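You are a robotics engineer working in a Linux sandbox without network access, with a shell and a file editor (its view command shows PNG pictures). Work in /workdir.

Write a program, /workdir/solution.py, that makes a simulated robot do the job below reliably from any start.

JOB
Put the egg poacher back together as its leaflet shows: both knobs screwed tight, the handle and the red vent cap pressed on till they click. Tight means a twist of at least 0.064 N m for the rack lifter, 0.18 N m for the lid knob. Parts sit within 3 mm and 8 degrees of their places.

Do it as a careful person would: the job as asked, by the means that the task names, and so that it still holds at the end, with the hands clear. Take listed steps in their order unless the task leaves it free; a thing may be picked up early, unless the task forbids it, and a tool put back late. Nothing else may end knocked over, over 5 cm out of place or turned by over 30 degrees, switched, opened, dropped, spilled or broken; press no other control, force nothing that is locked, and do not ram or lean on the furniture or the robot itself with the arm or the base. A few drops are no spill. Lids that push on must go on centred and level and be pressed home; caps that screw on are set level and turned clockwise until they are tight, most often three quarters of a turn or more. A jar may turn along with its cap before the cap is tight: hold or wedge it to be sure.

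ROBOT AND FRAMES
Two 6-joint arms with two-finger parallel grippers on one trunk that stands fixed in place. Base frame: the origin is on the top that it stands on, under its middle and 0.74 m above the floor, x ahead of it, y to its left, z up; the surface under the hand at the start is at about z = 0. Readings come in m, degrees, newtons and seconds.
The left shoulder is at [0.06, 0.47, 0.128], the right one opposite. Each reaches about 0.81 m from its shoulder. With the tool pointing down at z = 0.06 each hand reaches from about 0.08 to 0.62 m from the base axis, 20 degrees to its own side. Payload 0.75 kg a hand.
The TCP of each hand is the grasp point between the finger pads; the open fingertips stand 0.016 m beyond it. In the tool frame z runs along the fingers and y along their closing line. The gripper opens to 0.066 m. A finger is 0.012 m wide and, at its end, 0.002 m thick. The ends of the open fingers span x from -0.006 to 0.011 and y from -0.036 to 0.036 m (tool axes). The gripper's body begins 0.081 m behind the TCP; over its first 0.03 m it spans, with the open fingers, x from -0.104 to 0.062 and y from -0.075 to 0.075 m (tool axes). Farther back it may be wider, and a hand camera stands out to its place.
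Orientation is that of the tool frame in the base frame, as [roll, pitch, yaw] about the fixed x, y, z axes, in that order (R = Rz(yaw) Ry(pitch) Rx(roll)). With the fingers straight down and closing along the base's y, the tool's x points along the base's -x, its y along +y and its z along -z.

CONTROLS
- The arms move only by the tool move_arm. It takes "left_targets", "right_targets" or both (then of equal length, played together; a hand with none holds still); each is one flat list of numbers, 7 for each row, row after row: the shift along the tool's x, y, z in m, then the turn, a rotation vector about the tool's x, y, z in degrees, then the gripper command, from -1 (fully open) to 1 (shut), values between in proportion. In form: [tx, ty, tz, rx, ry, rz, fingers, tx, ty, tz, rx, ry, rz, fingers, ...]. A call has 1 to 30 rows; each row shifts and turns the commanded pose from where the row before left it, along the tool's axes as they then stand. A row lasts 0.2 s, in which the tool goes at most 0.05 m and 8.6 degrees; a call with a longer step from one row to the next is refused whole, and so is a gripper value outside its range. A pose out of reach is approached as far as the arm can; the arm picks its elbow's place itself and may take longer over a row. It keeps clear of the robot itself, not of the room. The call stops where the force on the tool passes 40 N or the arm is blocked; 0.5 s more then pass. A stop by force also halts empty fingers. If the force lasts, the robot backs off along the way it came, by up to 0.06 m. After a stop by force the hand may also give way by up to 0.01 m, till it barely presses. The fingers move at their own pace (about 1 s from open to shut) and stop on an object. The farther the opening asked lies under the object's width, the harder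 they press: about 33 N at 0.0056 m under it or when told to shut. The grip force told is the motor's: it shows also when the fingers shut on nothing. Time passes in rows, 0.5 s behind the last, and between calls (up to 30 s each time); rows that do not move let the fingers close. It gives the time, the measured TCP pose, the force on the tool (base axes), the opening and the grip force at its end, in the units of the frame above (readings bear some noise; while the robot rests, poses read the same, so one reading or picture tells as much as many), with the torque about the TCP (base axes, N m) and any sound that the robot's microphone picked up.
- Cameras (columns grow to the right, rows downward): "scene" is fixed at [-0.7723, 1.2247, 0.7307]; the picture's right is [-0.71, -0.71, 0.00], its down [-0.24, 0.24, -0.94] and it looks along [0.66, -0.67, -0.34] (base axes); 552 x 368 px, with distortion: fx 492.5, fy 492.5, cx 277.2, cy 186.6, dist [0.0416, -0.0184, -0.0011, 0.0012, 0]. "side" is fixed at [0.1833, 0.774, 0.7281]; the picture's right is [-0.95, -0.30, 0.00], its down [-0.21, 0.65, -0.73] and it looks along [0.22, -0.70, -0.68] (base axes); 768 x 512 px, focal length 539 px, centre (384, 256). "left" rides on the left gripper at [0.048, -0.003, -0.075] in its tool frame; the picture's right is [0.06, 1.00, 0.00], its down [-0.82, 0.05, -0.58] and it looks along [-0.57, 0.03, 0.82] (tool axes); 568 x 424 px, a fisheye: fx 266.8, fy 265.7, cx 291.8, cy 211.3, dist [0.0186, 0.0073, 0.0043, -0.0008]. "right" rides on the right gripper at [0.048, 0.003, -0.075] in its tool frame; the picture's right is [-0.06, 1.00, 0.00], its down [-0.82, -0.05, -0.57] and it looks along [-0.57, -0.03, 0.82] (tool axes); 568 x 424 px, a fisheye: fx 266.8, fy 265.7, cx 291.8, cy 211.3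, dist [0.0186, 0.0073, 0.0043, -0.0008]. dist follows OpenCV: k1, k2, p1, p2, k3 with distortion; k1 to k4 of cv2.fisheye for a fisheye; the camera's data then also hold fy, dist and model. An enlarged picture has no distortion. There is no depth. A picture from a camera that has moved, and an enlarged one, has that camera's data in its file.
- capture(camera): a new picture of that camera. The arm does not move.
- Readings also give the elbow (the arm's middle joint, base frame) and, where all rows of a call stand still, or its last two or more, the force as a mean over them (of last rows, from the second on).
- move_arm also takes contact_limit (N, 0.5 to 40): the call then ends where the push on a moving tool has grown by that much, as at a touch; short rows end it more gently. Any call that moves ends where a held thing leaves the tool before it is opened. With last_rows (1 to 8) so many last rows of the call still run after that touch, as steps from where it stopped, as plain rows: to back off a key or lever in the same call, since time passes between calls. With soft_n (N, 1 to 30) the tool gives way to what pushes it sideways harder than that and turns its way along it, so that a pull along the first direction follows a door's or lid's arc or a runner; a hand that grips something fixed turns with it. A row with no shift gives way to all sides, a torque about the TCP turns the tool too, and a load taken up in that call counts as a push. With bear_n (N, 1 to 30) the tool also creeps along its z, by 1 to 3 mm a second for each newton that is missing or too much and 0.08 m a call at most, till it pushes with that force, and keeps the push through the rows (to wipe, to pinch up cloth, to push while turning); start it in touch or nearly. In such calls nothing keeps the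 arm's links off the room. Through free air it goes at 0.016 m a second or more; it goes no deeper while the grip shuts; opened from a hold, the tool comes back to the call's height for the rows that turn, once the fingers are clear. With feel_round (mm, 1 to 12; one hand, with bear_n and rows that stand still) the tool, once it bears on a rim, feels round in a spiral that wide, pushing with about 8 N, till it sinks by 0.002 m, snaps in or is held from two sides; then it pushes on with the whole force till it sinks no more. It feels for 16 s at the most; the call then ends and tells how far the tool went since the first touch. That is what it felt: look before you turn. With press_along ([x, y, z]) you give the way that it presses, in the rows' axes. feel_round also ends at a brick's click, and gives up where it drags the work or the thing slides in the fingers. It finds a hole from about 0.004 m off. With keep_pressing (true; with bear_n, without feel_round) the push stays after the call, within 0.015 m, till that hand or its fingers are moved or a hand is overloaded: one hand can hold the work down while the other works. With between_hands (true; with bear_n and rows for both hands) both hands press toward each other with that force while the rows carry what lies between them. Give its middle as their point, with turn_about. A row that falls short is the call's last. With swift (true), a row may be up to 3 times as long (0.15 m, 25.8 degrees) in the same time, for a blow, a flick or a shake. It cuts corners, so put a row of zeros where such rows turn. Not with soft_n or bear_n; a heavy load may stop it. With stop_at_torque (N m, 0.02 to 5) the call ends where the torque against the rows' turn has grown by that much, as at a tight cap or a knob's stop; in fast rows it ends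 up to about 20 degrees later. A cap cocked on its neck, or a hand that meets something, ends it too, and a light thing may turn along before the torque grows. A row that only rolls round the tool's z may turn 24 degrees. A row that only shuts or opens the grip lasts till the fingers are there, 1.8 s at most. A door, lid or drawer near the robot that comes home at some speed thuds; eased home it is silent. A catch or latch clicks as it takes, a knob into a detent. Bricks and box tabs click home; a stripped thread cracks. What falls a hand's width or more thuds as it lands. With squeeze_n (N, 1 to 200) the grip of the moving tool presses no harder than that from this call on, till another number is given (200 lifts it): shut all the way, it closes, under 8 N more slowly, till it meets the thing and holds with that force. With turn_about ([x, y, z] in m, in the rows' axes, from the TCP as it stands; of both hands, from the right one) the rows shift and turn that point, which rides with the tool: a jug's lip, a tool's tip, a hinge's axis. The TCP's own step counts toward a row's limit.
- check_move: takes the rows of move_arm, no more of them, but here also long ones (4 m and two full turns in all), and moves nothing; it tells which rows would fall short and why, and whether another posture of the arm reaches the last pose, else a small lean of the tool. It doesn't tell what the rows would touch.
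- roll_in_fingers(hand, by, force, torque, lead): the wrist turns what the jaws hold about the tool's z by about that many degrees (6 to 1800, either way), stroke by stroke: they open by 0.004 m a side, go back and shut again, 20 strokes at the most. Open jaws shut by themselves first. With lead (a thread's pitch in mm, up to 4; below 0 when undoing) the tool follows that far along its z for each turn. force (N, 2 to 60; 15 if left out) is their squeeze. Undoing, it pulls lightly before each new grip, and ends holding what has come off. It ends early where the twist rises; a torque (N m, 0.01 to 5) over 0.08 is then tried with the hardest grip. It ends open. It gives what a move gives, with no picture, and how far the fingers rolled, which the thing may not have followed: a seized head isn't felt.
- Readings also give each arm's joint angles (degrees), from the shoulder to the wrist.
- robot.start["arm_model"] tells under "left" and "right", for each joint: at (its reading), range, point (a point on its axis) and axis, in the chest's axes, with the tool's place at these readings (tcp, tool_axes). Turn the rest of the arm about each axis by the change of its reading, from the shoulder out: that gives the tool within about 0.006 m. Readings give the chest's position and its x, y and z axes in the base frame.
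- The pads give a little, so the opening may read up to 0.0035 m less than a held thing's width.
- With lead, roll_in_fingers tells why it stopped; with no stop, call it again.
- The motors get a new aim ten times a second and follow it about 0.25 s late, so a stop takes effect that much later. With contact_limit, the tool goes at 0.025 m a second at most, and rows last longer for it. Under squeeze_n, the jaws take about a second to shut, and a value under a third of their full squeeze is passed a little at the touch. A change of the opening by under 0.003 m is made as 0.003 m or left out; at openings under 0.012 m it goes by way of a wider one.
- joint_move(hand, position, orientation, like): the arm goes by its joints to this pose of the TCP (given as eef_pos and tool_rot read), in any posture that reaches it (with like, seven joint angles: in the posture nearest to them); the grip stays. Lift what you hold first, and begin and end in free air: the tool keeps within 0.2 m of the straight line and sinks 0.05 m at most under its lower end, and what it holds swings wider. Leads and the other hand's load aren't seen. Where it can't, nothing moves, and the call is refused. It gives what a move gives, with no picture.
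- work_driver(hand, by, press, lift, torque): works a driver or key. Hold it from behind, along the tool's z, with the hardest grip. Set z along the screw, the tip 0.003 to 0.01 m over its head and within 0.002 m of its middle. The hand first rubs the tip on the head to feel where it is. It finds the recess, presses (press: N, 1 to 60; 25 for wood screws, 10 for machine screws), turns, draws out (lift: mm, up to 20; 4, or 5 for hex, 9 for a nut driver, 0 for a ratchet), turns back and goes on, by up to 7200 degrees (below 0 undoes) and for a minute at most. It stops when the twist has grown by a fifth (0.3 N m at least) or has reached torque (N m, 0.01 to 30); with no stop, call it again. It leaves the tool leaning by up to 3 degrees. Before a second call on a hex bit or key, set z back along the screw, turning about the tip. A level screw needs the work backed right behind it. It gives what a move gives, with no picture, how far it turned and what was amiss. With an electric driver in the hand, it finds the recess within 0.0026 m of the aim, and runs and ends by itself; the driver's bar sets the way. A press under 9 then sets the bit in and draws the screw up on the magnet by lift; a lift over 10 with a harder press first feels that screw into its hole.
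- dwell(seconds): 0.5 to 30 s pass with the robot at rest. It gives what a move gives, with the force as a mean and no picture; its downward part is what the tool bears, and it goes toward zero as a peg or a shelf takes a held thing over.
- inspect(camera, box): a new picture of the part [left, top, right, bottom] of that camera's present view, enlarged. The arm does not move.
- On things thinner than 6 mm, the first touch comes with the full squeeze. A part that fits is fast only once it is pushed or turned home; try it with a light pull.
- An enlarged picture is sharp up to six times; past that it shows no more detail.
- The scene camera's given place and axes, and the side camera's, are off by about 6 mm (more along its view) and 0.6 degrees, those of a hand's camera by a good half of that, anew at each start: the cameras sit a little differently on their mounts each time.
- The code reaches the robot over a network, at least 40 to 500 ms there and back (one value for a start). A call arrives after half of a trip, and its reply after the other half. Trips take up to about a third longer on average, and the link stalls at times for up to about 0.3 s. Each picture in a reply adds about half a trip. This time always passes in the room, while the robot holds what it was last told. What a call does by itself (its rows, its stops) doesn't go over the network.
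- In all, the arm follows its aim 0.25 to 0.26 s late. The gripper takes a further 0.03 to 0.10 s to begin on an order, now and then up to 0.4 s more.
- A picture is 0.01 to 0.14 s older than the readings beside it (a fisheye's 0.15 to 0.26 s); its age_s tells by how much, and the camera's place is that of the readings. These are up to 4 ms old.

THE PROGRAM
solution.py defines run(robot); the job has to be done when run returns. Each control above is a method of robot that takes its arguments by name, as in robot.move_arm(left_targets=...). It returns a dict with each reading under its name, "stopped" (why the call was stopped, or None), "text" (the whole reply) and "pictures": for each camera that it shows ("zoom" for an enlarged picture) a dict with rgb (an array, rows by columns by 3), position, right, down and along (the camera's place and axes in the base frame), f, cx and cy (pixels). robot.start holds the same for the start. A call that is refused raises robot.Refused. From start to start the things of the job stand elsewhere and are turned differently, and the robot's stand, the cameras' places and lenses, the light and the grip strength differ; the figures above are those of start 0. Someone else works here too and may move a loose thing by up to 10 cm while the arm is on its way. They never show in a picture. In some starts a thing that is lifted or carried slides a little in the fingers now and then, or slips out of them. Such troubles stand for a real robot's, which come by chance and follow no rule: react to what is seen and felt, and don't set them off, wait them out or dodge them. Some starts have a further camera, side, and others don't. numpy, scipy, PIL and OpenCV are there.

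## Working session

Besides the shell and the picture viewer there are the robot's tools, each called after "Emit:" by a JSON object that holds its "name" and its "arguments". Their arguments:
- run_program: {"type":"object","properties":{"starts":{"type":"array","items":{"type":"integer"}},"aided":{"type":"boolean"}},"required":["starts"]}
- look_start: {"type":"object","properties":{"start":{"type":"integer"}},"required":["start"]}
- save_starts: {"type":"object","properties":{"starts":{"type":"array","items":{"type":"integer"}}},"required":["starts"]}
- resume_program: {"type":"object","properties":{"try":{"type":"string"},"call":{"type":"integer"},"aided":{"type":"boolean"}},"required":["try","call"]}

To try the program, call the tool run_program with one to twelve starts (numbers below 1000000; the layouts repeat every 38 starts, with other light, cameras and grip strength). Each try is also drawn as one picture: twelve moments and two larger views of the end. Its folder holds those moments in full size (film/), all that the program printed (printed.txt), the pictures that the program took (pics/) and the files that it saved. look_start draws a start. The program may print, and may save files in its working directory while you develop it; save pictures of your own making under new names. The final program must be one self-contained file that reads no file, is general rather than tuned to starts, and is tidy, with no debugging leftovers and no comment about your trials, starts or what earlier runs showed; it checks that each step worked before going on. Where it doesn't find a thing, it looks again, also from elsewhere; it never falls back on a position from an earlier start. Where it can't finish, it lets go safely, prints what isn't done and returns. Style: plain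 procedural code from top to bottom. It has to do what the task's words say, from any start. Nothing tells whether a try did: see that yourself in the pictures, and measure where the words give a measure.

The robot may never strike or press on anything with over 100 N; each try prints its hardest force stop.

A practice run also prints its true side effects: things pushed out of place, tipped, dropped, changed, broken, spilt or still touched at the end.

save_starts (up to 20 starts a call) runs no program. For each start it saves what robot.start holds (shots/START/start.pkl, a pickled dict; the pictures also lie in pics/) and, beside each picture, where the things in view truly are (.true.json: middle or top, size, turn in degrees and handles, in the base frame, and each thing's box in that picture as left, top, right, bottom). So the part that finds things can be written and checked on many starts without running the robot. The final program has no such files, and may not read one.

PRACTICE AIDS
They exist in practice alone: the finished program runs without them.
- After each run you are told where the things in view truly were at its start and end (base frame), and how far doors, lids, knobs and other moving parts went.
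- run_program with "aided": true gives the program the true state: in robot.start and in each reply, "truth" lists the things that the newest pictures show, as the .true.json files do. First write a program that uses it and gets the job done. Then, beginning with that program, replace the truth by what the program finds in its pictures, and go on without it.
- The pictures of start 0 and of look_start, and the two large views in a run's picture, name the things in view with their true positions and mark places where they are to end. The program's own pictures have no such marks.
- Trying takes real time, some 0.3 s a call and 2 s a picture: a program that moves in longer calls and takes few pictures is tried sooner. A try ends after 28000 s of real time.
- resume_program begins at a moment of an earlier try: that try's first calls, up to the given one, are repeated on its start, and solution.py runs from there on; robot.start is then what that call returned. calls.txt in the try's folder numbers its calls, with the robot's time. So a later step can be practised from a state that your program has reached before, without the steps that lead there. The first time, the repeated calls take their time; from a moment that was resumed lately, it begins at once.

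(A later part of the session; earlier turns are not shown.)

```bash
cd /workdir && cat src/45_find.py
```

```text
# ---------------------------------------------------------------- finding the parts

STEP = 0.003
GRID = np.stack(np.meshgrid(np.arange(-0.03, 0.6, STEP), np.arange(-0.6, 0.6, STEP), [0.0]), -1)[:, :, 0]
# Where a part is sought: the height of a level cut through it, and its radius there (mm).
CUTS = {"pan": (58, 96.5), "lid": (10, 99), "rack": (8, 93), "cup": (25, 34), "cap": (8, 7.5),
        "handle": (10, 12), "guard": (6, 22), "knob": (20, 18.5), "lifter": (15, 10)}


def greenness(rgb):
    return rgb[..., 1] / np.sqrt(rgb[..., 0] * rgb[..., 2])


def colour_match(view, kind):
    """How much each pixel has the colour of this kind of part, from 0 to 1."""
    rgb = cv2.GaussianBlur(view.rgb.astype(np.float32), (0, 0), 0.8) + 3
    red, green, blue = np.moveaxis(rgb, -1, 0)
    teal = np.clip(((green + blue) / (2 * red) - 1.2) / 0.2, 0, 1)
    if kind == "cup":
        return teal
    if kind == "cap":
        return np.clip((red / green - 1.7) / 0.4, 0, 1)
    light = rgb.max(2)
    size = round(0.27 * view.focal[0])
    ground = cv2.morphologyEx(light, cv2.MORPH_CLOSE, np.ones((size, size), np.uint8))
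    grey = np.clip((1.08 - greenness(rgb) / state.arm[view.hand].cast) / 0.04, 0, 1)
    return np.clip((np.log(ground / light) - 0.5) / 0.35, 0, 1) * (1 - teal) * grey


def edge_ways(image):
    """Each pixel's edge as a complex number: its strength, up to 1, and twice its direction."""
    slope = cv2.Sobel(image, cv2.CV_32F, 1, 0) + 1j * cv2.Sobel(image, cv2.CV_32F, 0, 1)
    square = (slope ** 2).sum(2)
    return square / (abs(square) + 6)


def seen_from_above(views, kind, heights, level):
    """What the views show, on average, on a cut at these heights over the table, and where they do."""
    points = GRID.copy()
    points[..., 2] = level
    total, count = 0, np.zeros(GRID.shape[:2], np.float32)
    for view in views:
        eye = place_of(view.camera)
        pixels = to_pixels(view, apply(inverse(view.camera), points))
        shown = is_free(view, pixels) & (norm(points - eye) < 2.2 * (eye[2] - level))
        shown[shown] = in_sight(heights, eye, points[shown])
        if kind in STEEL:
            shown = cv2.erode(shown.astype(np.uint8), disc(1)) > 0
            total = total + shown * edge_ways(sample(view.image, pixels))
        else:
            total = total + shown * sample(colour_match(view, kind), pixels)
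        count += shown
    return total / np.maximum(count, 1), (count > 0).astype(np.float32)


def mean_under(kernel, values, known):
    total = cv2.filter2D(values.astype(np.float32), -1, kernel.astype(np.float32))
    weight = cv2.filter2D(known, -1, abs(kernel).astype(np.float32))
    return total / np.maximum(weight, 0.6 * abs(kernel).sum())


def candidates(kind, views, without=None, count=3):
    """The likeliest upright poses of such a part, each with a score up to 1."""
    cut, radius = MM * np.array(CUTS[kind])
    heights = height_map([without], margin=4 * MM)
    support = np.full(GRID.shape[:2], BOARD_TOP) if kind in STEEL else height_at(heights, GRID)
    if without and without.base:
        support[:], heights[:] = without.pose[2, 3], 0
    values, known = seen_from_above(views, kind, heights, support + cut)
    for thing in state.things:
        if thing is not without and thing.kind not in STEEL and kind not in STEEL and not is_covered(thing):
            corners = (apply(thing.pose, POINTS[thing.kind]) - GRID[0, 0])[:, :2] / STEP
            border = cv2.convexHull(np.round(corners).astype(np.int32))
            cv2.fillConvexPoly(known, border, 0)
            cv2.polylines(known, [border], True, 0, 3)
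    spot = STEP * (np.arange(-36, 37) + 1j * np.arange(-36, 37)[:, None])
    yaws, scores = np.arange(0, 180, 5) * DEG if kind == "handle" else [0], []
    for yaw in yaws:
        if kind in STEEL:
            ring = np.exp(-((abs(spot) - radius) / (2.5 * MM)) ** 2)
            way = np.exp(2j * np.angle(spot))
            scores.append(0.64 * (mean_under(ring * way.real, values.real, known)
                                  + mean_under(ring * way.imag, values.imag, known)))
        else:
            local = spot * np.exp(-1j * yaw)
            half = 0.063 * (kind == "handle")
            beyond = abs(local - np.clip(local.real, -half, half)) - radius
            scores.append(mean_under(1.0 * (beyond < 0), values * known, known)
                          - mean_under(1.0 * (abs(beyond - 6 * MM) < 3 * MM), values * known, known))
    score, found = np.max(scores, 0) * (height_at(height_map(state.things, 8 * MM), GRID) < 0.02), []
    for thing in state.things:
        if thing is not without and thing.kind in STEEL and kind in STEEL and not thing.base:
            score[norm((GRID - place_of(thing.pose)) * LEVEL) < 0.05] = 0
    for _ in range(count):
        at = np.unravel_index(score.argmax(), score.shape)
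        yaw = yaws[np.argmax([each[at] for each in scores])]
        found.append((score[at], shift(GRID[at] + [0, 0, support[at]]) @ spin(yaw)))
        score[norm(GRID - GRID[at]) < min(2 * radius, 0.04)] = 0
    return found


def edge_hits(sights, window):
    """For each edge point in these sights, how well the pictures bear it out, from 0 to 1."""
    found = [find_edges(*sight, window) for sight in sights]
    return np.concatenate([[]] + [edges.weight * np.exp(-(edges.miss / edges.reach) ** 2) for edges in found if edges])


def share_of(hits):
    return hits.sum() / max(len(hits), 25)


def fit_pose(views, kind, pose, spread, windows, keys=()):
    """Refines a part's pose in pictures that may each be a little off; returns it with its sights.

    spread is how well its x and y, z, tilt and yaw are known; keys are further shapes with their seats on it.
    """
    side, height, tilt, yaw = spread
    about = apply(pose, MIDDLE[kind])

    def sights(x):
        moved = displaced(pose, x, about)
        seen = [shift(*off) @ inverse(view.camera) @ moved for view, off in zip(views, x[6:].reshape(-1, 2))]
        return [(view, shape, at @ seat)
                for shape, seat in [(SHAPES[kind], np.eye(4)), *keys] for view, at in zip(views, seen)]

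    x, _ = fit(sights, [side, side, height, tilt, tilt, yaw] + [0.5 * MM] * 2 * len(views), windows)
    return displaced(pose, x, about), sights(x)


def find_yaw(thing, views):
    """The share of the edges off a part's axis that are found at its likeliest turn, and its pose at that turn."""
    keys = [(shape, inverse(thing.pose) @ owner.pose) for shape, owner in layers_of(thing)[1:]]
    views = screened(views, thing, *fitted_to(thing))

    def roughly(pose):
        return share_of(edge_hits([(view, shape, inverse(view.camera) @ pose @ seat)
                                   for view in views for shape, seat in keys], 2.5 * MM))

    def refined(pose):
        moved, sights = fit_pose(views, thing.kind, pose, (0.5 * MM, 0.5 * MM, 0.5 * DEG, 3 * DEG), windows_from(4 * MM), keys)
        return share_of(edge_hits(sights[len(views):], 0.8 * MM)), pose @ spin(yaw_of(inverse(pose) @ moved))

    poses = sorted((thing.pose @ spin(yaw * DEG) for yaw in KEY_YAWS[thing.kind]), key=roughly)
    return max(map(refined, poses[-6:]), key=first)


def ranked_candidates(kind, views, without=None):
    """The likeliest poses of such a part in wide pictures, best first, each with a score up to 2."""
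    ranked = []
    for score, pose in candidates(kind, views, without):
        shown = screened(views, make_thing(kind, pose), without)
        pose, sights = fit_pose(shown, kind, pose, (4 * MM, 1 * MM, 0.3 * DEG, 6 * DEG), windows_from(7 * MM, 2 * MM))
        ranked.append((score + share_of(edge_hits(sights, 2 * MM)), pose))
    return sorted(ranked, key=first, reverse=True)


def find_all(views):
    """Finds all parts in the survey's pictures, the large and plain ones first."""
    for kinds in (["pan"], ["rack", "lid"], *[["cup"]] * 4, ["cap"], ["handle"], ["guard", "knob", "lifter"]):
        kinds = list(kinds)
        while kinds:
            _, pose, kind = max(((*ranked_candidates(kind, views)[0], kind) for kind in kinds), key=first)
            kinds.remove(kind)
            state.things.append(make_thing(kind, pose))
            if kind in ("pan", "cup"):
                state.things[-1].pose = find_yaw(state.things[-1], views)[1]


# The tilts (degrees) at which a part may lie, besides upright and upside down.
TILTS = {"cup": (22, 42, 62, 100, 140, 165), "lifter": (45, 80, 110), "knob": (30, 65, 100), "cap": (60, 90, 120),
         "guard": (20, 45), "handle": (), "rack": (12,), "lid": (12,), "pan": ()}


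def has_its_colour(views, kind, pose):
    """Whether the pictures show a part's colour where it would be at this pose."""
    if kind in STEEL:
        return True
    inside = [colour_match(view, kind)[(paint(view, SHAPES[kind].solids, inverse(view.camera) @ pose) > 0) & view.free]
              for view in views]
    return share_of(np.concatenate([[]] + inside)) > 0.22


def middle_by_colour(thing, views):
    """The point near a part's place where all pictures show most of its colour, other parts left out."""
    points = middle_of(thing) + MM * np.mgrid[-36:37:3, -36:37:3, -36:37:3].reshape(3, 25, -1).T
    others = [apply(other.pose, solid) for other in state.things
              if other is not thing and other.kind not in STEEL for solid in BULK[other.kind]]
    score = np.zeros(points.shape[:2])
    for view in views:
        seen = apply(inverse(view.camera), points)
        match = colour_match(view, thing.kind) * view.free * (paint(view, others, inverse(view.camera)) == 0)
        blur = 0.45 * RADIUS[thing.kind] * view.focal[0] / norm(seen).mean()
        match = cv2.GaussianBlur(match, (0, 0), blur, borderType=cv2.BORDER_CONSTANT)
        score += np.log(sample(match, to_pixels(view, seen)) + 0.02)
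    return points.reshape(-1, 3)[score.argmax()]


def ways_to_lie(thing, views):
    """The poses from which a part is sought that does not stand plainly where it was."""
    kind, poses = thing.kind, []
    if kind in ("rack", "lid", "handle", "guard"):
        poses += [fallen(thing, shift(way) @ thing.pose) for way in [0 * UP] + [0.012 * heading(yaw) for yaw in ANY_YAW[::4]]]
    turns = [np.zeros(3)] + [tilt * DEG * heading(way) for tilt in TILTS[kind] for way in ANY_YAW[::3]]
    middle = middle_of(thing) if kind in (*STEEL, "handle") else middle_by_colour(thing, views)
    return poses + [shift(middle) @ turn(rotation) @ spin(yaw_of(thing.pose)) @ shift(-MIDDLE[kind]) for rotation in turns]


def is_taken(thing, pose):
    """Whether another part is known to be at this place."""
    middle = apply(pose, MIDDLE[thing.kind])
    return any(norm(middle_of(other) - middle) < 0.6 * min(RADIUS[other.kind], RADIUS[thing.kind])
               for other in state.things if other is not thing and other.kind not in STEEL and thing.kind not in STEEL)


def work_out_pose(thing, views):
    """Finds in close pictures how a part lies; tells whether they show it."""
    kind, middle = thing.kind, MIDDLE[thing.kind]
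    shown, is_loose = screened(views, thing), among(thing, loose())

    def trial(pose, tilt=(3 if kind in STEEL else 10) * DEG):
        pose, sights = fit_pose(shown, kind, pose, (5 * MM, 4 * MM, tilt, 5 * DEG), windows_from(9 * MM))
        hits = edge_hits(sights, 0.8 * MM) * (not is_taken(thing, pose))
        edges = sum(len(outline(shape, seen)[0]) for _, shape, seen in sights)
        return (hits - 0.5).sum(), hits.sum() / max(len(hits), 0.3 * edges, 1), pose

    def both_ways_up(pose):
        flips = (0, np.pi) if kind in ("lifter", "knob", "cap") else (0,)
        return [trial(pose @ shift(middle) @ turn(0, flip, 0) @ shift(-middle)) for flip in flips]

    trials = both_ways_up(thing.pose)
    if is_loose and max(trials, key=first)[1] < 0.8:
        trials += map(trial, ways_to_lie(thing, views))
        for _, _, pose in sorted(trials, key=first)[-3:]:
            trials += both_ways_up(pose)
    _, share, pose = max(trials, key=first)
    if tilt_of(pose) < 15 * DEG:
        _, upright_share, upright = trial(shift(apply(pose, middle)) @ spin(yaw_of(pose)) @ shift(-middle), 0.1 * DEG)
        if upright_share > 0.85 * share:
            share, pose = upright_share, upright
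    state.dbg = share
    if share < (0.55 if is_loose else 0.4) or not has_its_colour(shown, kind, pose):
        return False
    if kind in ROUND and tilt_of(pose) > 2 * DEG:
        pose = shift(place_of(pose)) @ spin(bearing(pose[:3, 2])) @ turn(0, tilt_of(pose), 0)
    set_pose(thing, pose)
    state.dbgk = 1
    if kind in KEYS:
        share, pose = find_yaw(thing, views)
        state.dbgk = share
        if share > 0.5 or kind != "pan":
            set_pose(thing, pose)
    return True
```

```bash
cd /workdir && cat src/50_plan.py
```

```text
# ---------------------------------------------------------------- planning a grasp

def grasps(pinches, beyond, width, yaws, leans, cost=0, drop=0, fits=True):
    """Grasps at pinch poses of a part, the fingertips that far beyond them (mm and degrees).

    The part is let go drop above its seat; a grasp that is not fit for seating only moves it.
    """
    on_tool = MM * np.array([3.5, 0, 16 - beyond])
    return [SimpleNamespace(pose=pinch @ tool_at((0, 0, 0), yaw * DEG, lean * DEG) @ shift(-on_tool), on_tool=on_tool,
                            width=width * MM, cost=cost + (lean < 0), drop=drop * MM, fits=fits)
            for pinch in pinches for yaw in yaws for lean in leans]


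LEANS = (0, 10, -10, 20, -20, 30)
ANY_LEAN = range(-170, 181, 10)
CUP_RIM = [spin(side * angle * DEG) @ shift(0.0312, 0, 0.026) @ turn(0, 13 * DEG, 0)
           for angle in range(75, 151, 15) for side in (1, -1)]
GRASPS = {
    "rack": grasps([shift(0, 0, 0.015)], 5, 6, ANY_YAW / DEG, LEANS),
    "lid": grasps([shift(0, 0, 0.032)], 6, 6, ANY_YAW / DEG, LEANS),
    "cup": grasps([shift(0.032, 0, 0.038)], 5, 3, (90, -90), LEANS) + grasps(CUP_RIM, 3.5, 6, (90, -90), LEANS, 5, 4)
    + grasps([shift(0, 0, 0.007)], 6, 49, ANY_YAW / DEG, range(120, 241, 10), 5, fits=False),
    "handle": grasps([shift(-0.057, 0, 0.01)], 6, 24, (180, 0), (0,))
    + grasps([shift(x, 0, 0.01) for x in (-0.03, 0, 0.03)], 6, 24, (180, 0), LEANS, fits=False),
    "lifter": grasps([shift(0, 0, 0.017)], 6, 21, (0,), ANY_LEAN),
    "knob": grasps([shift(0, 0, 0.021)], 6, 37, (0,), ANY_LEAN),
    "guard": grasps([shift(0, 0, 0.0045)], 3.7, 44, (0,), LEANS),
    "cap": grasps([shift(0, 0, 0.008)], 5, 15, (0,), ANY_LEAN),
}


# From roomy to tight: how far the hand keeps from other things, how much wider than the part it opens, the cost.
CLEARANCES = ((6 * MM, 0.014, 0), (2 * MM, 0.014, 5), (0, 0.008, 15))


@cache
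def hand_points(width):
    """Points on the underside of the gripper with its fingers this wide open."""
    points = []
    for back in (0, 6, 12, 20, 30, 45, 60, 80):
        for x in np.linspace(-1.2 - 0.4 * back, 9 + 0.2 * back, 4):
            for y in np.linspace(0, 2 + 0.47 * back, 3) + width / MM / 2:
                points += [(x, y, 16 - back), (x, -y, 16 - back)]
    points += [(x, y, -81) for x in np.linspace(-104, 62, 12) for y in np.linspace(-75, 75, 11)]
    points += [(x, y, -68) for x in (40, 60, 78) for y in (-25, 0, 25)]
    return MM * np.array(points)


def is_clear(points, heights):
    return bool((points[:, 2] > height_at(heights, points) - 1.5 * MM).all())


def maps_round(thing):
    return [height_map([thing], margin) for margin, _, _ in CLEARANCES]


def clearance(at, grasp, maps):
    """What the room round the hand at this pose costs, and how wide the fingers may open there."""
    for heights, (_, play, cost) in zip(maps, CLEARANCES):
        gap = min(grasp.width + play, FULL_OPENING)
        if is_clear(apply(at, hand_points(gap)), heights):
            return cost, gap
    return np.inf, None


def is_at_wall(hand, pose):
    """Whether the right elbow comes near the wall beside it."""
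    q = joints_for(hand, pose)
    return hand == "right" and UPPER_ARM * np.sin(q[1]) * np.sin(q[0]) < -0.025


def strain(hand, pose):
    """What it costs the arm to stand at this pose; infinite where it can't."""
    span = norm(wrist_from_shoulder(hand, pose))
    if span > 0.601 or is_at_wall(hand, pose):
        return np.inf
    q = joints_for(hand, pose) - state.arm[hand].offsets
    if q[1] < -45 * DEG or abs(q[5]) > 165 * DEG or not 12 * DEG < q[4] < 122 * DEG:
        return np.inf
    return (max(0, span - 0.565) / 0.015) ** 2 + (q[5] / (110 * DEG)) ** 2 + (max(0, 0.25 - span) / 0.03) ** 2


def off_mast(pose):
    """The pose moved out from the robot's mast till the gripper can turn freely."""
    body = apply(pose, [0, 0, -0.1]) * LEVEL
    return shift(body * max(0.165 / norm(body) - 1, 0)) @ pose


def off_wall(hand, pose):
    """The pose moved out from the shoulder till the elbow is clear of the wall."""
    while is_at_wall(hand, pose):
        pose = shift(5 * MM * heading(bearing(wrist_from_shoulder(hand, pose)))) @ pose
    return pose


def stand(hand, grasp, poses, maps):
    """The least cost of holding a part at one of these poses, and that pose."""
    best = (np.inf, None)
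    for pose in poses:
        at = pose @ grasp.pose
        tilt = tilt_of(at @ DOWN)
        if tilt > 45 * DEG:
            continue
        cost = (tilt / (20 * DEG)) ** 2 + max(strain(hand, at), strain(hand, off_mast(shift(0, 0, 0.04) @ at)))
        if maps and cost < best[0]:
            cost += clearance(at, grasp, maps)[0]
        if cost < best[0]:
            best = (cost, pose)
    return best


def twins(kind, pose):
    """The poses in which a part looks the same."""
    return [pose @ spin(yaw) for yaw in (ANY_YAW if kind in ROUND else ANY_YAW[::6] if kind == "rack" else [0])]


def all_ways(kind):
    return [SimpleNamespace(cost=grasp.cost, hand=hand, grasp=grasp) for grasp in GRASPS[kind] for hand in HANDS]


def ways_to_pick(thing):
    """Each hand and grasp that can take a part as it lies, the least costly first."""
    maps = maps_round(thing)
    poses = twins(thing.kind, thing.pose) if thing.kind in ROUND else [thing.pose]
    ways = []
    for way in all_ways(thing.kind):
        cost, way.start = stand(way.hand, way.grasp, poses, maps)
        if way.start is not None:
            way.cost, way.gap = way.cost + cost, clearance(way.start @ way.grasp.pose, way.grasp, maps)[1]
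            ways.append(way)
    return sorted(ways, key=lambda way: way.cost)


def best_way(ways, goals, maps=()):
    """Of these ways to hold a part, the best one to take it to one of the goals, or None."""
    best = None
    for way in ways:
        if best and way.cost >= best.cost:
            break
        cost, goal = stand(way.hand, way.grasp, goals, maps)
        if goal is not None and (not best or way.cost + 2 * cost < best.cost):
            best = SimpleNamespace(**{**vars(way), "cost": way.cost + 2 * cost, "goal": goal})
    return best


def ways_to_seat(kind, goals):
    """The best few hands and grasps that can hold such a part at one of the goals."""
    ways = [best_way([way], goals) for way in all_ways(kind) if way.grasp.fits]
    return sorted(filter(None, ways), key=lambda way: way.cost)[:8]


def free_spots(thing, shared, avoid):
    """Level places with room for a part, near and roomy ones first; shared ones suit both arms."""
    heights = height_map([thing], extra=state.reserved)
    radius = RADIUS[thing.kind]
    room = CELL * cv2.distanceTransform((heights < BOARD_TOP + 1 * MM).astype(np.uint8), cv2.DIST_L2, 5)
    edge = cv2.morphologyEx((heights > 1 * MM).astype(np.uint8), cv2.MORPH_GRADIENT, disc(1))
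    level = CELL * cv2.distanceTransform(1 - edge, cv2.DIST_L2, 5)
    spots = np.array([(x, y, 0) for x in np.arange(0.11, 0.5, 0.015) for y in np.arange(-0.42, 0.42, 0.015)])
    spots[:, 2] = height_at(heights, spots)
    spots = spots[(height_at(room, spots) > radius + 6 * MM) & (height_at(level, spots) > min(radius + 8 * MM, 0.07))]
    if avoid:
        spots = spots[norm(spots - middle_of(avoid)) > RADIUS[avoid.kind] + radius + 0.06]
    reach = np.array([norm((spots - shoulder)[:, :2]) for shoulder in SHOULDER.values()])
    cost = (norm(spots - place_of(thing.pose)) / 0.1 + (np.maximum(radius + 0.045 - height_at(room, spots), 0) / 0.015) ** 2
            + np.maximum((reach.max(0) if shared else reach.min(0)) - 0.52, 0) / 0.015
            + np.maximum(0.25 - reach.min(0), 0) / 0.02 + np.maximum(0.17 - norm(spots), 0) / 0.02)
    return spots[np.argsort(cost)]


def lying(kind, tilt, yaw=0.0):
    """A part's pose on level ground, turned about its axis and tilted."""
    pose = turn(0, tilt, 0) @ spin(yaw)
    return shift(0, 0, -apply(pose, POINTS[kind])[:, 2].min()) @ pose


def way_aside(thing, ways, onward=(), avoid=None):
    """A way to set a part down on a free spot, as near to upright as it can be turned, or None.

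    Standing upright there, it has to suit one of the onward ways; lying, it has to suit being stood up.
    """
    kind, maps, now = thing.kind, maps_round(thing)[:2], tilt_of(thing.pose)
    spots = free_spots(thing, bool(onward), avoid)
    righting = [way for way in all_ways(kind) if kind in ROUND and tilt_of(way.grasp.pose @ DOWN) < 55 * DEG]
    tilts = [tilt for tilt in DEG * np.array([15, 75, 90, 105, 125]) if tilt < now - 30 * DEG]
    for tilt in [0, *tilts] + [now] * bool(righting and now > 45 * DEG):
        then = onward if tilt == 0 else righting if tilt > 45 * DEG else ()
        settled = twins(kind, lying(kind, min(tilt, 80 * DEG)))[::12]
        for pose in [lying(kind, tilt, yaw) for yaw in (ANY_YAW[::2] if tilt else [0])]:
            fitting = [way for way in ways if tilt_of(pose @ way.grasp.pose @ DOWN) < 45 * DEG
                       and (tilt == 0 or abs((pose @ way.grasp.pose)[2, 1]) < 0.3)]
            for spot in spots[:120:3] if fitting else []:
                places = [shift(spot) @ spin(yaw) for yaw in ANY_YAW]
                goals = [place @ pose for place in places if not then or best_way(then, place @ np.array(settled), maps)]
                if way := best_way(fitting[:20], goals, maps):
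                    return way
    return None
```

```bash
cd /workdir && cat src/60_handle.py
```

```text
# ---------------------------------------------------------------- getting about

def take_turn(hand):
    """Gives this arm the room by parking the other."""
    other = state.working
    if other not in (None, hand):
        travel(other, survey_pose(other, *SURVEY[-1]))
    state.working = hand


def travel(hand, goal):
    """Goes to a pose up, across and down, high enough for the fingers and their load."""
    take_turn(hand)
    now = tool(hand)
    reach, depth = 0.055, TIP
    if state.load:
        hanging = np.vstack([apply(pose @ state.in_hand, POINTS[state.load.kind]) - place_of(pose) for pose in (now, goal)])
        reach, depth = max(reach, norm(hanging[:, :2]).max() + 0.02), max(depth, -hanging[:, 2].min())
    a, b = polar(hand, now), polar(hand, goal)
    path = [place_of(from_polar(hand, a + (b - a) * t)) for t in np.linspace(0, 1, 30)]
    heights = height_map()
    heights[heights > 0.14] = 0
    under = max(height_at(heights, path + reach * t * heading(way)).max() for way in ANY_YAW for t in np.linspace(0, 1, 6))
    level = max(under, BOARD_TOP) + depth + 0.035
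    start, end = (off_wall(hand, shift(0, 0, max(level - pose[2, 3], 0)) @ pose) for pose in (now, goal))
    for stop in (start, off_mast(start), off_mast(end), end):
        by, rotate = correction(hand, stop)
        if norm(by) > 8 * MM or norm(rotate) > 5 * DEG:
            move(hand, stop, within=0.015, tries=2)
    if norm(place_of(end) - place_of(goal)) > 5 * MM:
        move(hand, goal, within=8 * MM)


def rise(hand, by):
    move(hand, shift(0, 0, by) @ tool(hand), within=0.012, pace=0.012, tries=2)


# ---------------------------------------------------------------- looking for a part

def vantages(hand, thing, distance, count):
    """Tool poses from which the camera sees a part at a slant, from different sides."""
    middle = middle_of(thing)
    heights, tight, points = height_map([thing, *fitted_to(thing)]), height_map(margin=0.01), hand_points(FULL_OPENING)
    body = apply(thing.pose, POINTS[thing.kind][::5]) + [0, 0, 2 * MM]
    options = []
    for yaw in ANY_YAW:
        for back, up, cost in ((1, 1, 0), (0.7, 1.1, 1.5), (1.3, 1.1, 1.5), (1.1, 1.4, 2), (1.8, 1.3, 5)):
            eye = middle + distance * (np.array([0, 0, up]) - back * heading(yaw))
            pose = tool_at(eye + 0.048 * heading(yaw) - [0, 0, 0.075], yaw)
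            cost += strain(hand, pose)
            if cost < np.inf and is_clear(apply(pose, points) - [0, 0, 0.015], tight):
                options.append([cost + 8 * (1 - in_sight(heights, eye, body).mean()), yaw, pose])
    chosen = []
    while options and len(chosen) < count:
        _, yaw, pose = min(options, key=first)
        chosen.append(pose)
        for option in options:
            option[0] += 10 * max(np.cos(option[1] - yaw), 0) ** 2
    return chosen


def nearest_hand(place):
    return min(HANDS, key=lambda hand: norm(place - SHOULDER[hand]) - 0.04 * (hand == state.working))


def seek(thing, everywhere):
    """Wide pictures from round a part's last place, or of the whole table; the poses that they suggest."""
    views, near = [], nearest_hand(middle_of(thing))
    for hand in HANDS if everywhere else [near]:
        take_turn(hand)
        set_fingers(hand, FULL_OPENING)
        for pose in [survey_pose(hand, *stop) for stop in SURVEY] if everywhere else vantages(hand, thing, 0.22, 3):
            travel(hand, pose)
            views.append(look(hand))
    found = [(score - (not everywhere) * 4 * max(norm(place_of(pose) - place_of(thing.pose)) - 0.12, 0), pose)
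             for score, pose in ranked_candidates(thing.kind, views, thing)]
    return [pose for score, pose in sorted(found, key=first, reverse=True) if score > 0.6]


def guesses_for(thing, hand):
    """Where a part may be: at its last place, where its base has taken it, near by, anywhere."""
    yield thing.pose
    if thing.base and the("lid").base is None:
        examine(thing.base, hand)
        yield thing.pose
    for everywhere in (False, True):
        yield from seek(thing, everywhere)[:2]


def examine(thing, hand=None):
    """Finds out from two sides how a part lies; seeks it if it is not where it was."""
    for guess in guesses_for(thing, hand):
        last, views = thing.pose, []
        set_pose(thing, guess)
        looker = hand or nearest_hand(middle_of(thing))
        take_turn(looker)
        set_fingers(looker, FULL_OPENING)
        for pose in vantages(looker, thing, 0.17 + 0.3 * RADIUS[thing.kind], 2):
            travel(looker, pose)
            views.append(look_at(looker, middle_of(thing), RADIUS[thing.kind] + 0.03))
        if work_out_pose(thing, views):
            return
        set_pose(thing, last)
    raise Trouble(f"the {thing.kind} was not found")


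# ---------------------------------------------------------------- picking up and putting down

def refit_held(hand):
    """Looks at the part in the fingers and notes how it lies there."""
    thing, held, pinch = state.load, state.in_hand, state.grasp.on_tool
    view = look_at(hand, apply(tool(hand), pinch), min(2.2 * RADIUS[thing.kind], 0.12))
    camera = inverse(state.arm[hand].mount)
    down = -tool(hand)[2, :3]
    turns = DEG * np.array([4 if thing.kind == "cup" else 1, 2.5, 2])
    pitches = [np.array([0, 0, 0, 0, pitch * DEG, 0, 0]) for pitch in (5, -5, 10, -10, 15, -15, 20, -20)]
    slides = [np.array([0, 0, 0, 0, 0, 0, slide * MM]) for slide in (3, 6, 9, 12, 15)]

    def moved(x):
        return shift(x[6] * down) @ displaced(held, x, pinch)

    def sights(x):
        return [(view, shape, camera @ moved(x)) for shape, _ in layers_of(thing)]

    windows = windows_from(7 * MM, 0.5 * MM)
    x, share = fit_firmly(sights, [1.5 * MM, 0.7 * MM, 1 * MM, *turns, 0.1 * MM], windows, pitches)
    # A part that slides in the fingers goes downward, which the camera can mistake for a shift.
    spread = [0.4 * MM, 0.5 * MM, 0.3 * MM, *turns / 2, 10 * MM]
    slid, slid_share = max((fit(sights, spread, windows[2:], start) for start in slides), key=lambda found: found[1])
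    if slid[6] > 2 * MM and slid_share > (0.92 * share if norm(x[:3]) > 1.2 * MM else share + 0.06):
        x, share = slid, slid_share
    if share > fit(sights, [1e-6] * 7, [0.5 * MM])[1] + 0.04:
        state.in_hand = moved(x)
    thing.pose = tool(hand) @ state.in_hand
    if share < 0.3:
        raise Trouble(f"the {thing.kind} does not lie in the fingers as it should")


def pick(thing, way):
    """Takes a part from where it lies and lifts it a little."""
    hand, grasp, thing.pose = way.hand, way.grasp, way.start
    take_turn(hand)
    set_fingers(hand, min(grasp.width + 0.03, FULL_OPENING))
    closing = (thing.pose @ grasp.pose)[:3, 1]
    up = (UP - closing[2] * closing) / np.sqrt(1 - closing[2] ** 2)
    travel(hand, shift(0.045 * up) @ thing.pose @ grasp.pose)
    if refit(thing, [look_at(hand, middle_of(thing), RADIUS[thing.kind] + 0.02)], side=4 * MM, yaw=2 * DEG) < 0.42:
        raise Trouble(f"the {thing.kind} is no longer where it was")
    set_fingers(hand, way.gap)
    goal = thing.pose @ grasp.pose
    centre_on(hand, goal, within=1.5 * MM, up=up)
    if not sink_to(hand, goal, short=0.8 * MM, up=up):
        relax(hand, keep=7)
    centre_on(hand, goal, within=1 * MM, tries=2, up=up)
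    if norm(correction(hand, goal)[0]) > 6 * MM or height_over(hand, goal) > 4 * MM:
        raise Trouble(f"the fingers did not get round the {thing.kind}")
    held = inverse(tool(hand)) @ thing.pose
    set_fingers(hand, 0)
    if not max(grasp.width - 6 * MM, 1 * MM) < opening(hand) < grasp.width + 3 * MM:
        raise Trouble(f"the fingers did not close on the {thing.kind}")
    centred = shift(0, -apply(held @ grasp.pose, grasp.on_tool)[1], 0) @ held
    state.load, state.grasp, state.in_hand, state.taken_from = thing, grasp, centred, goal
    rise(hand, 0.03)
    refit_held(hand)


def let_go(hand, play):
    """Opens the fingers by that much and draws them off upward."""
    relax(hand)
    thing, state.load = state.load, None
    thing.pose = tool(hand) @ state.in_hand
    set_fingers(hand, state.grasp.width + play)
    rise(hand, 0.04)
    set_fingers(hand, FULL_OPENING)


def put_down(hand, pose):
    """Sets the part in the fingers down at this pose."""
    travel(hand, shift(0, 0, 0.025) @ pose @ inverse(state.in_hand))
    refit_held(hand)
    sink_to(hand, pose @ inverse(state.in_hand))
    let_go(hand, 0.014)


def set_aside(thing, onward=(), avoid=None):
    """Moves a part to a free spot, well away from the part to avoid; tells whether there was a way to."""
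    way = way_aside(thing, ways_to_pick(thing), onward, avoid)
    if way:
        pick(thing, way)
        put_down(way.hand, way.goal)
    return bool(way)


def make_way(thing, onward=()):
    """Moves a part to a free spot, or else a neighbour that keeps the fingers from it."""
    if set_aside(thing, onward):
        return
    for other in sorted(loose(), key=lambda other: distance_between(thing, other)):
        if other is not thing and distance_between(thing, other) < 0.06:
            examine(other)
            if set_aside(other, avoid=thing):
                return
    raise Trouble(f"the {thing.kind} can't be taken as it lies")


def free_the_hand():
    """After trouble: sets down what the working hand holds and draws it back."""
    hand = state.working
    if state.load:
        try:
            relax(hand)
            rise(hand, 0.03)
            thing = state.load
            thing.pose = tool(hand) @ state.in_hand
            grasp = SimpleNamespace(pose=inverse(state.in_hand), width=state.grasp.width)
            way = way_aside(thing, [SimpleNamespace(cost=0, hand=hand, grasp=grasp)])
            goal = way.goal @ grasp.pose if way else state.taken_from
            travel(hand, shift(0, 0, 0.03) @ goal)
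            sink_to(hand, goal)
            let_go(hand, 0.014)
            return
        except Trouble:
            state.load = None
    relax(hand)
    set_fingers(hand, opening(hand) + 0.014)
    nudge(hand, np.array([0, 0, 0.05]), rows=4)
```

```bash
cd /workdir && cat src/70_steps.py
```

```text
# ---------------------------------------------------------------- fitting the parts

def fitting(base, seat, entry, rest, press=0, twist=0, peek=(30, 0)):
    """How a part is fitted (mm): its base and its seat there, how far above the seat it first meets
    the base and where it comes to rest, the push (N) or the twist (N m) that takes it home from there,
    and the shift along the tool's x and y from which the seat shows past the part."""
    return SimpleNamespace(base=base, seat=shift(MM * np.array(seat)), entry=entry * MM, rest=rest * MM,
                           press=press, twist=twist, peek=MM * np.array([*peek, 0]))


FITS = {
    "rack": fitting("pan", (0, 0, 28), 30, 0, peek=(0, 0)),
    "handle": fitting("pan", (178.5, 0, 36), 12, 5, press=22, peek=(-30, 45)),
    "cup": fitting("rack", (50, 0, -17.5), 27, 0),
    "lifter": fitting("rack", (0, 0, 8.5), 11, 6, twist=0.11),
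    "lid": fitting("pan", (0, 0, 52), 7, 0, peek=(0, 0)),
    "cap": fitting("lid", (0, 46, 24.2), 8.5, 1, press=16),
    "guard": fitting("lid", (0, 0, 22.3), 17.5, 0),
    "knob": fitting("lid", (0, 0, 30.3), 10, 5, twist=0.27),
}
PAN_REACH = 0.548               # the pan's axis must be this near the right shoulder for screwing


def bear_down(hand, rows, force, rotate=(0, 0, 0), **options):
    nudge(hand, np.zeros(3), rotate, rows, bear_n=force, press_along=[float(x) for x in -tool(hand)[2, :3]], **options)


def offer(hand, base, seat):
    """Slides the part in the fingers onto its seat, as far as it goes freely."""
    thing = state.load
    how = FITS[thing.kind]

    def goal(above):
        return shift(0, 0, above) @ levelled(base.pose) @ seat @ inverse(state.in_hand)

    for _ in range(3):
        hovers = [shift(goal(0)[:3, :3] @ (how.peek * [1, side, 1]) * LEVEL) @ goal(how.entry + 0.03) for side in (1, -1)]
        travel(hand, min(hovers, key=lambda pose: strain(hand, pose)))
        refit_held(hand)
        wide = thing.kind in ("rack", "lid", "cup")
        view = look_at(hand, apply(goal(0), state.grasp.on_tool), 0.15 if wide else 0.075)
        if refit(base, [past_load(view)], side=3 * MM, height=1.5 * MM, yaw=2 * DEG) < 0.33:
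            raise Trouble(f"the {base.kind} is no longer where it was")
        move(hand, goal(how.entry + 0.02), tries=1)
        centre_on(hand, goal(0), within=1 * MM)
        sink_to(hand, goal(how.entry + 5 * MM))
        refit_held(hand)
        centre_on(hand, goal(0), within=1 * MM if wide else 0.4 * MM)
        by, rotate = correction(hand, goal(0))
        if norm(by[:2]) > 4 * MM or norm(rotate) > 5 * DEG:
            raise Trouble(f"the {thing.kind} could not be lined up with its seat")
        state.heard = ""
        end = goal(how.rest + state.grasp.drop)
        enough = max(2.5 * MM, 0.3 * (how.entry - how.rest))
        sink_to(hand, end)
        if height_over(hand, end) > enough and thing.kind not in STEEL:
            relax(hand)
            bear_down(hand, 2, 10, feel_round=3)
        if height_over(hand, end) < enough:
            return
        relax(hand)
        rise(hand, 0.02)
    raise Trouble(f"the {thing.kind} did not go onto the {base.kind}")


def press_home(hand, seated):
    """Presses the part in the fingers down till it clicks; the push bends the wrist, so it is levelled and rocked."""
    kind, goal = state.load.kind, seated @ inverse(state.in_hand)
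    bear_down(hand, 10, FITS[kind].press)
    rocks = [np.zeros(3)] * 4 + [1.2 * DEG * heading(way) for way in ANY_YAW[::4]]
    for rock, force in zip(rocks, np.linspace(FITS[kind].press, 30, len(rocks))):
        if "snap" not in state.heard:
            bear_down(hand, 5, float(force), 1.5 * (correction(hand, goal)[1] + rock) * LEVEL)
    relax(hand)
    if "snap" not in state.heard:
        raise Trouble(f"the {kind} did not click")


def resting(thing, seat):
    """Where a part comes to rest that is let go on this seat."""
    how = FITS[thing.kind]
    return levelled(the(how.base).pose) @ shift(0, 0, how.rest) @ seat


def sits_on(thing, seat, turned):
    """Whether a part, as last seen, rests on this seat, turned by no more than that."""
    miss = inverse(resting(thing, seat)) @ thing.pose
    return (norm(place_of(miss)[:2]) < 5 * MM and miss[2, 3] < 4 * MM and tilt_of(miss) * RADIUS[thing.kind] < 3 * MM
            and (thing.kind in ROUND or abs(yaw_of(miss)) < turned))


def is_seen_on(hand, thing, seat):
    """Looks from where the hand is whether a part that has been let go sits where it should."""
    view = look_at(hand, middle_of(thing), max(RADIUS[thing.kind] + 0.03, 0.08))
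    thing.pose = resting(thing, seat)
    if thing.kind != "lid":
        refit(the(FITS[thing.kind].base), [view], side=3 * MM, yaw=1 * DEG)
        thing.pose = resting(thing, seat)
    share = refit(thing, [view], side=3 * MM, height=2.5 * MM, tilt=2 * DEG)
    return share > 0.4 and sits_on(thing, seat, 4 * DEG)


def fit_part(thing, seats):
    """One attempt to take a loose part to one of these seats; tells whether it is there now."""
    how = FITS[thing.kind]
    base = the(how.base)
    examine(thing)
    if not how.press and any(norm(place_of(thing.pose) - place_of(resting(thing, seat))) < 0.015 for seat in seats):
        examine(base, state.working)
        if any(sits_on(thing, seat, 6 * DEG) for seat in seats):
            thing.base = base
            return True
    goals = [base.pose @ seat for seat in seats]
    way = best_way([way for way in ways_to_pick(thing) if way.grasp.fits], goals)
    if way is None:
        make_way(thing, ways_to_seat(thing.kind, goals))
        return False
    seat = inverse(base.pose) @ way.goal
    pick(thing, way)
    offer(way.hand, base, seat)
    if how.press:
        press_home(way.hand, levelled(base.pose) @ seat)
    let_go(way.hand, 0.009 if thing.kind == "cup" else 0.02)
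    if how.press:
        thing.pose = base.pose @ seat
    elif not is_seen_on(way.hand, thing, seat):
        return False
    thing.base = base
    return True


def persist(what, attempt, *arguments):
    """Repeats an attempt till it tells of success, clearing up after each trouble."""
    troubles, shaken = 0, False
    for _ in range(12):
        try:
            if shaken:
                shaken = False
                examine(the("lid") if the("lid").base else the("pan"))
            if attempt(*arguments):
                return
        except Trouble as trouble:
            print(f"{what}: {trouble}")
            free_the_hand()
            troubles, shaken = troubles + 1, True
            if troubles == 5:
                break
    raise Trouble(f"{what} could not be done")


def install(kind, thing=None, seat=None):
    seats = twins(kind, FITS[kind].seat if seat is None else seat)
    persist(f"fitting the {kind}", fit_part, thing or the(kind), seats)


# ---------------------------------------------------------------- moving the pan

def in_the_way(goal):
    """The room that the pan and its handle need to stand at the goal, and the parts in that room."""
    pan = the("pan")
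    path = [make_thing("pan", shift(t * (place_of(goal) - place_of(pan.pose))) @ pan.pose) for t in (0.3, 0.65, 1)]
    room = path + [make_thing("handle", goal @ FITS["handle"].seat)]
    blockers = []
    for thing in loose():
        tall = height_map(state.things, extra=path if thing.kind == "handle" else room) > 0.045
        near = CELL * cv2.distanceTransform((~tall | (height_map(state.things) > 0.045)).astype(np.uint8), cv2.DIST_L2, 5)
        if height_at(near, apply(thing.pose, POINTS[thing.kind])).min() < 6 * MM or height_at(near, middle_of(thing)) < 0.032:
            blockers.append(thing)
    return room, blockers


def pan_goal():
    """Where the right arm can turn the knobs: near the pan's place, with little in the way."""
    pan = the("pan")
    out = (place_of(pan.pose) - SHOULDER["right"]) * LEVEL
    if 0.4 < norm(out) < PAN_REACH + 6 * MM:
        return pan.pose
    steps = [PAN_REACH * heading(bearing(out) + swing * DEG) - out for swing in (0, 1, -1, 2, -2, 3, -3)]
    best = min(steps, key=lambda step: norm(step) / 0.015 + len(in_the_way(shift(step) @ pan.pose)[1]))
    return shift(best) @ pan.pose


def drag_pan(goal):
    """Pinches the pan's rim and draws it to the goal."""
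    pan, hand = the("pan"), "right"
    step = place_of(goal) - place_of(pan.pose)
    way = heading(bearing(step))
    pinch = min((tool_at(0.0965 * way + [0, 0, 0.052], bearing(way) + side * np.pi / 2) @ shift(-0.0035, 0, -0.011)
                 for side in (1, -1)), key=lambda pose: strain(hand, shift(place_of(pan.pose)) @ pose))
    travel(hand, shift(place_of(pan.pose) + [0, 0, 0.045]) @ pinch)
    if refit(pan, [look(hand)], side=3 * MM, yaw=1 * DEG) < 0.3:
        raise Trouble("the pan is no longer where it was")
    set_fingers(hand, 0.02)
    start = shift(place_of(pan.pose)) @ pinch
    centre_on(hand, start, within=1.5 * MM)
    sink_to(hand, start)
    set_fingers(hand, 0)
    start = tool(hand)
    for _ in range(20):
        by = correction(hand, shift(step) @ start)[0]
        if norm(by[:2]) < 2 * MM or not nudge(hand, by * min(1, 0.012 / norm(by)), rows=2):
            break
    set_pose(pan, shift((place_of(tool(hand)) - place_of(start)) * LEVEL) @ pan.pose)
    relax(hand)
    set_fingers(hand, 0.02)
    rise(hand, 0.04)


def place_pan():
    """One round of clearing the pan's way and drawing it into reach; tells whether it stands there."""
    examine(the("pan"), "right")
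    goal = pan_goal()
    state.reserved, blockers = in_the_way(goal)
    for thing in blockers:
        examine(thing)
        if among(thing, in_the_way(goal)[1]):
            make_way(thing)
    if in_the_way(goal)[1]:
        return False
    if goal is the("pan").pose:
        return True
    drag_pan(goal)
    return False


# ---------------------------------------------------------------- screwing

HEAD = {"lifter": (0.025, 0.021), "knob": (0.028, 0.037)}      # the TCP's height over the foot; the width
BEARING = {"lifter": 5, "knob": 9}      # the push (N) while a knob is run down
STROKE = 255 * DEG


def stand_over(thing, roll):
    """Brings the open fingers round a knob, on its axis, with the wrist at this roll."""
    hand = "right"
    place = place_of(thing.pose) + [0, 0, HEAD[thing.kind][0]]
    if abs(wrist_roll(hand) - roll) > 10 * DEG:
        roll_to(hand, roll, 23 * DEG)
    goal = tool_at(place, yaw_of(tool(hand) @ DOWN))
    if tool(hand)[2, 3] < place[2] - 2 * MM:
        move(hand, shift(0, 0, 3 * MM) @ goal, within=3 * MM, tries=2)
    centre_on(hand, goal, within=0.8 * MM)
    sink_to(hand, goal, short=1.5 * MM, most=8)


def stroke(thing, angle, pace, force, twist):
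    """Grips a knob, turns it bearing down, opens and turns back; tells whether the twist stopped it."""
    hand, count = "right", round(angle / pace)
    back = int(angle / (23.5 * DEG)) + 1
    loose_grip = grip_for(HEAD[thing.kind][1] + 0.013)
    rows = ([(np.eye(4), 1)] + [(spin(angle / count), 1)] * count + [(shift(0, 0, -3 * MM), loose_grip)]
            + [(spin(-angle / back), loose_grip)] * back)
    if play(hand, rows, bear_n=force, stop_at_torque=twist):
        return False
    reason = state.reply["stopped"]
    state.arm[hand].grip = 1
    relax(hand)
    set_fingers(hand, HEAD[thing.kind][1] + 0.013)
    if "torque" not in reason:
        raise Trouble(f"the hand was stopped: {reason}")
    return True


def come_over(thing):
    """Brings the right hand over a knob and looks where that stands."""
    hand, base = "right", thing.base
    out = place_of(thing.pose) - SHOULDER[hand]
    take_turn(hand)
    set_fingers(hand, FULL_OPENING)
    travel(hand, tool_at(place_of(thing.pose) + [0, 0, 0.065] - 0.02 * heading(bearing(out)), bearing(out)))
    if refit(thing, [look_at(hand, middle_of(thing), 0.045)], side=3 * MM, height=0.5 * MM) < 0.4:
        raise Trouble(f"the {thing.kind} is not on the {base.kind}")
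    move(hand, tool_at(place_of(thing.pose) + [0, 0, 0.05], bearing(out)), tries=1)
    set_fingers(hand, HEAD[thing.kind][1] + 0.013)


def is_tight(thing):
    """Tries a knob with a slow turn, pressing its base down firmly; tells whether that met the twist needed."""
    stand_over(thing, -30 * DEG)
    return stroke(thing, 50 * DEG, 2 * DEG, 15, FITS[thing.kind].twist)


def screw_down(thing):
    """Turns a knob till it is tight."""
    how = FITS[thing.kind]
    come_over(thing)
    lowest = (thing.base.pose @ how.seat)[2, 3]
    for _ in range(16):
        stand_over(thing, -STROKE / 2)
        if stroke(thing, STROKE, 15 * DEG, BEARING[thing.kind], 0.8 * how.twist) and is_tight(thing):
            thing.pose[2, 3] = lowest
            rise("right", 0.035)
            return True
        thing.pose[2, 3] = max(thing.pose[2, 3] - 0.7 * MM, lowest)
    raise Trouble(f"the {thing.kind} does not get tight")


def square_up(thing):
    """Looks how a knob's base is turned to the pan; if it is off, lifts it by the knob, turns it and tightens again."""
    hand, base, pan = "right", thing.base, the("pan")
    examine(base, hand)
    examine(the("handle"), hand)
    pan.pose = shift(place_of(pan.pose)) @ spin(bearing(place_of(the("handle").pose) - place_of(base.pose)))
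    off = wrap(yaw_of(base.pose) - yaw_of(pan.pose), np.pi / 2 if base.kind == "rack" else 2 * np.pi)
    if abs(off) < 3 * DEG:
        return True
    come_over(thing)
    stand_over(thing, -off / 2)
    set_fingers(hand, 0)
    start = tool(hand)
    for _ in range(8):
        if height_over(hand, start) < 1.5 * MM:
            nudge(hand, 2.5 * MM * UP)
    roll_to(hand, wrist_roll(hand) + off, 5 * DEG)
    set_pose(base, base.pose @ spin(-off))
    sink_to(hand, start @ spin(off), short=0.5 * MM, most=8)
    relax(hand)
    set_fingers(hand, HEAD[thing.kind][1] + 0.013)
    tight = is_tight(thing)
    rise(hand, 0.035)
    if not tight:
        screw_down(thing)
    return False


def screw_on(kind):
    install(kind)
    persist(f"tightening the {kind}", screw_down, the(kind))
    persist(f"squaring the {FITS[kind].base}", square_up, the(kind))


# ---------------------------------------------------------------- the job

def install_cups():
    """The cups nearest to the right arm go into the holes farthest from the left one."""
    seats = [spin(yaw) @ FITS["cup"].seat for yaw in ANY_YAW[3::6]]
    seats.sort(key=lambda seat: -norm(place_of(the("rack").pose @ seat) - SHOULDER["left"]))
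    for seat in seats:
        install("cup", min(loose("cup"), key=lambda cup: norm(middle_of(cup) - SHOULDER["right"])), seat)


def install_rack():
    examine(the("pan"), "right")
    install("rack")


def install_handle():
    persist("bringing the pan into reach", place_pan)
    install("handle")
    state.reserved = []
    examine(the("rack"), "right")


def install_lid():
    examine(the("pan"), "left")
    install("lid")


STEPS = [("finding the parts", lambda: find_all(calibrate())), ("the rack", install_rack), ("the handle", install_handle),
         ("the cups", install_cups), ("the rack lifter", lambda: screw_on("lifter")), ("the lid", install_lid),
         ("the vent cap", lambda: install("cap")), ("the finger guard", lambda: install("guard")),
         ("the lid knob", lambda: screw_on("knob"))]


def run(robot):
    begin(robot)
    for done, (name, step) in enumerate(STEPS):
        try:
            step()
        except Trouble as trouble:
            print(f"Stopped: {trouble}. Not done: {', '.join(name for name, _ in STEPS[done:])}.")
            break
    else:
        print("The egg poacher is put together.")
    if state.working:
        travel(state.working, survey_pose(state.working, *SURVEY[-1]))
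```

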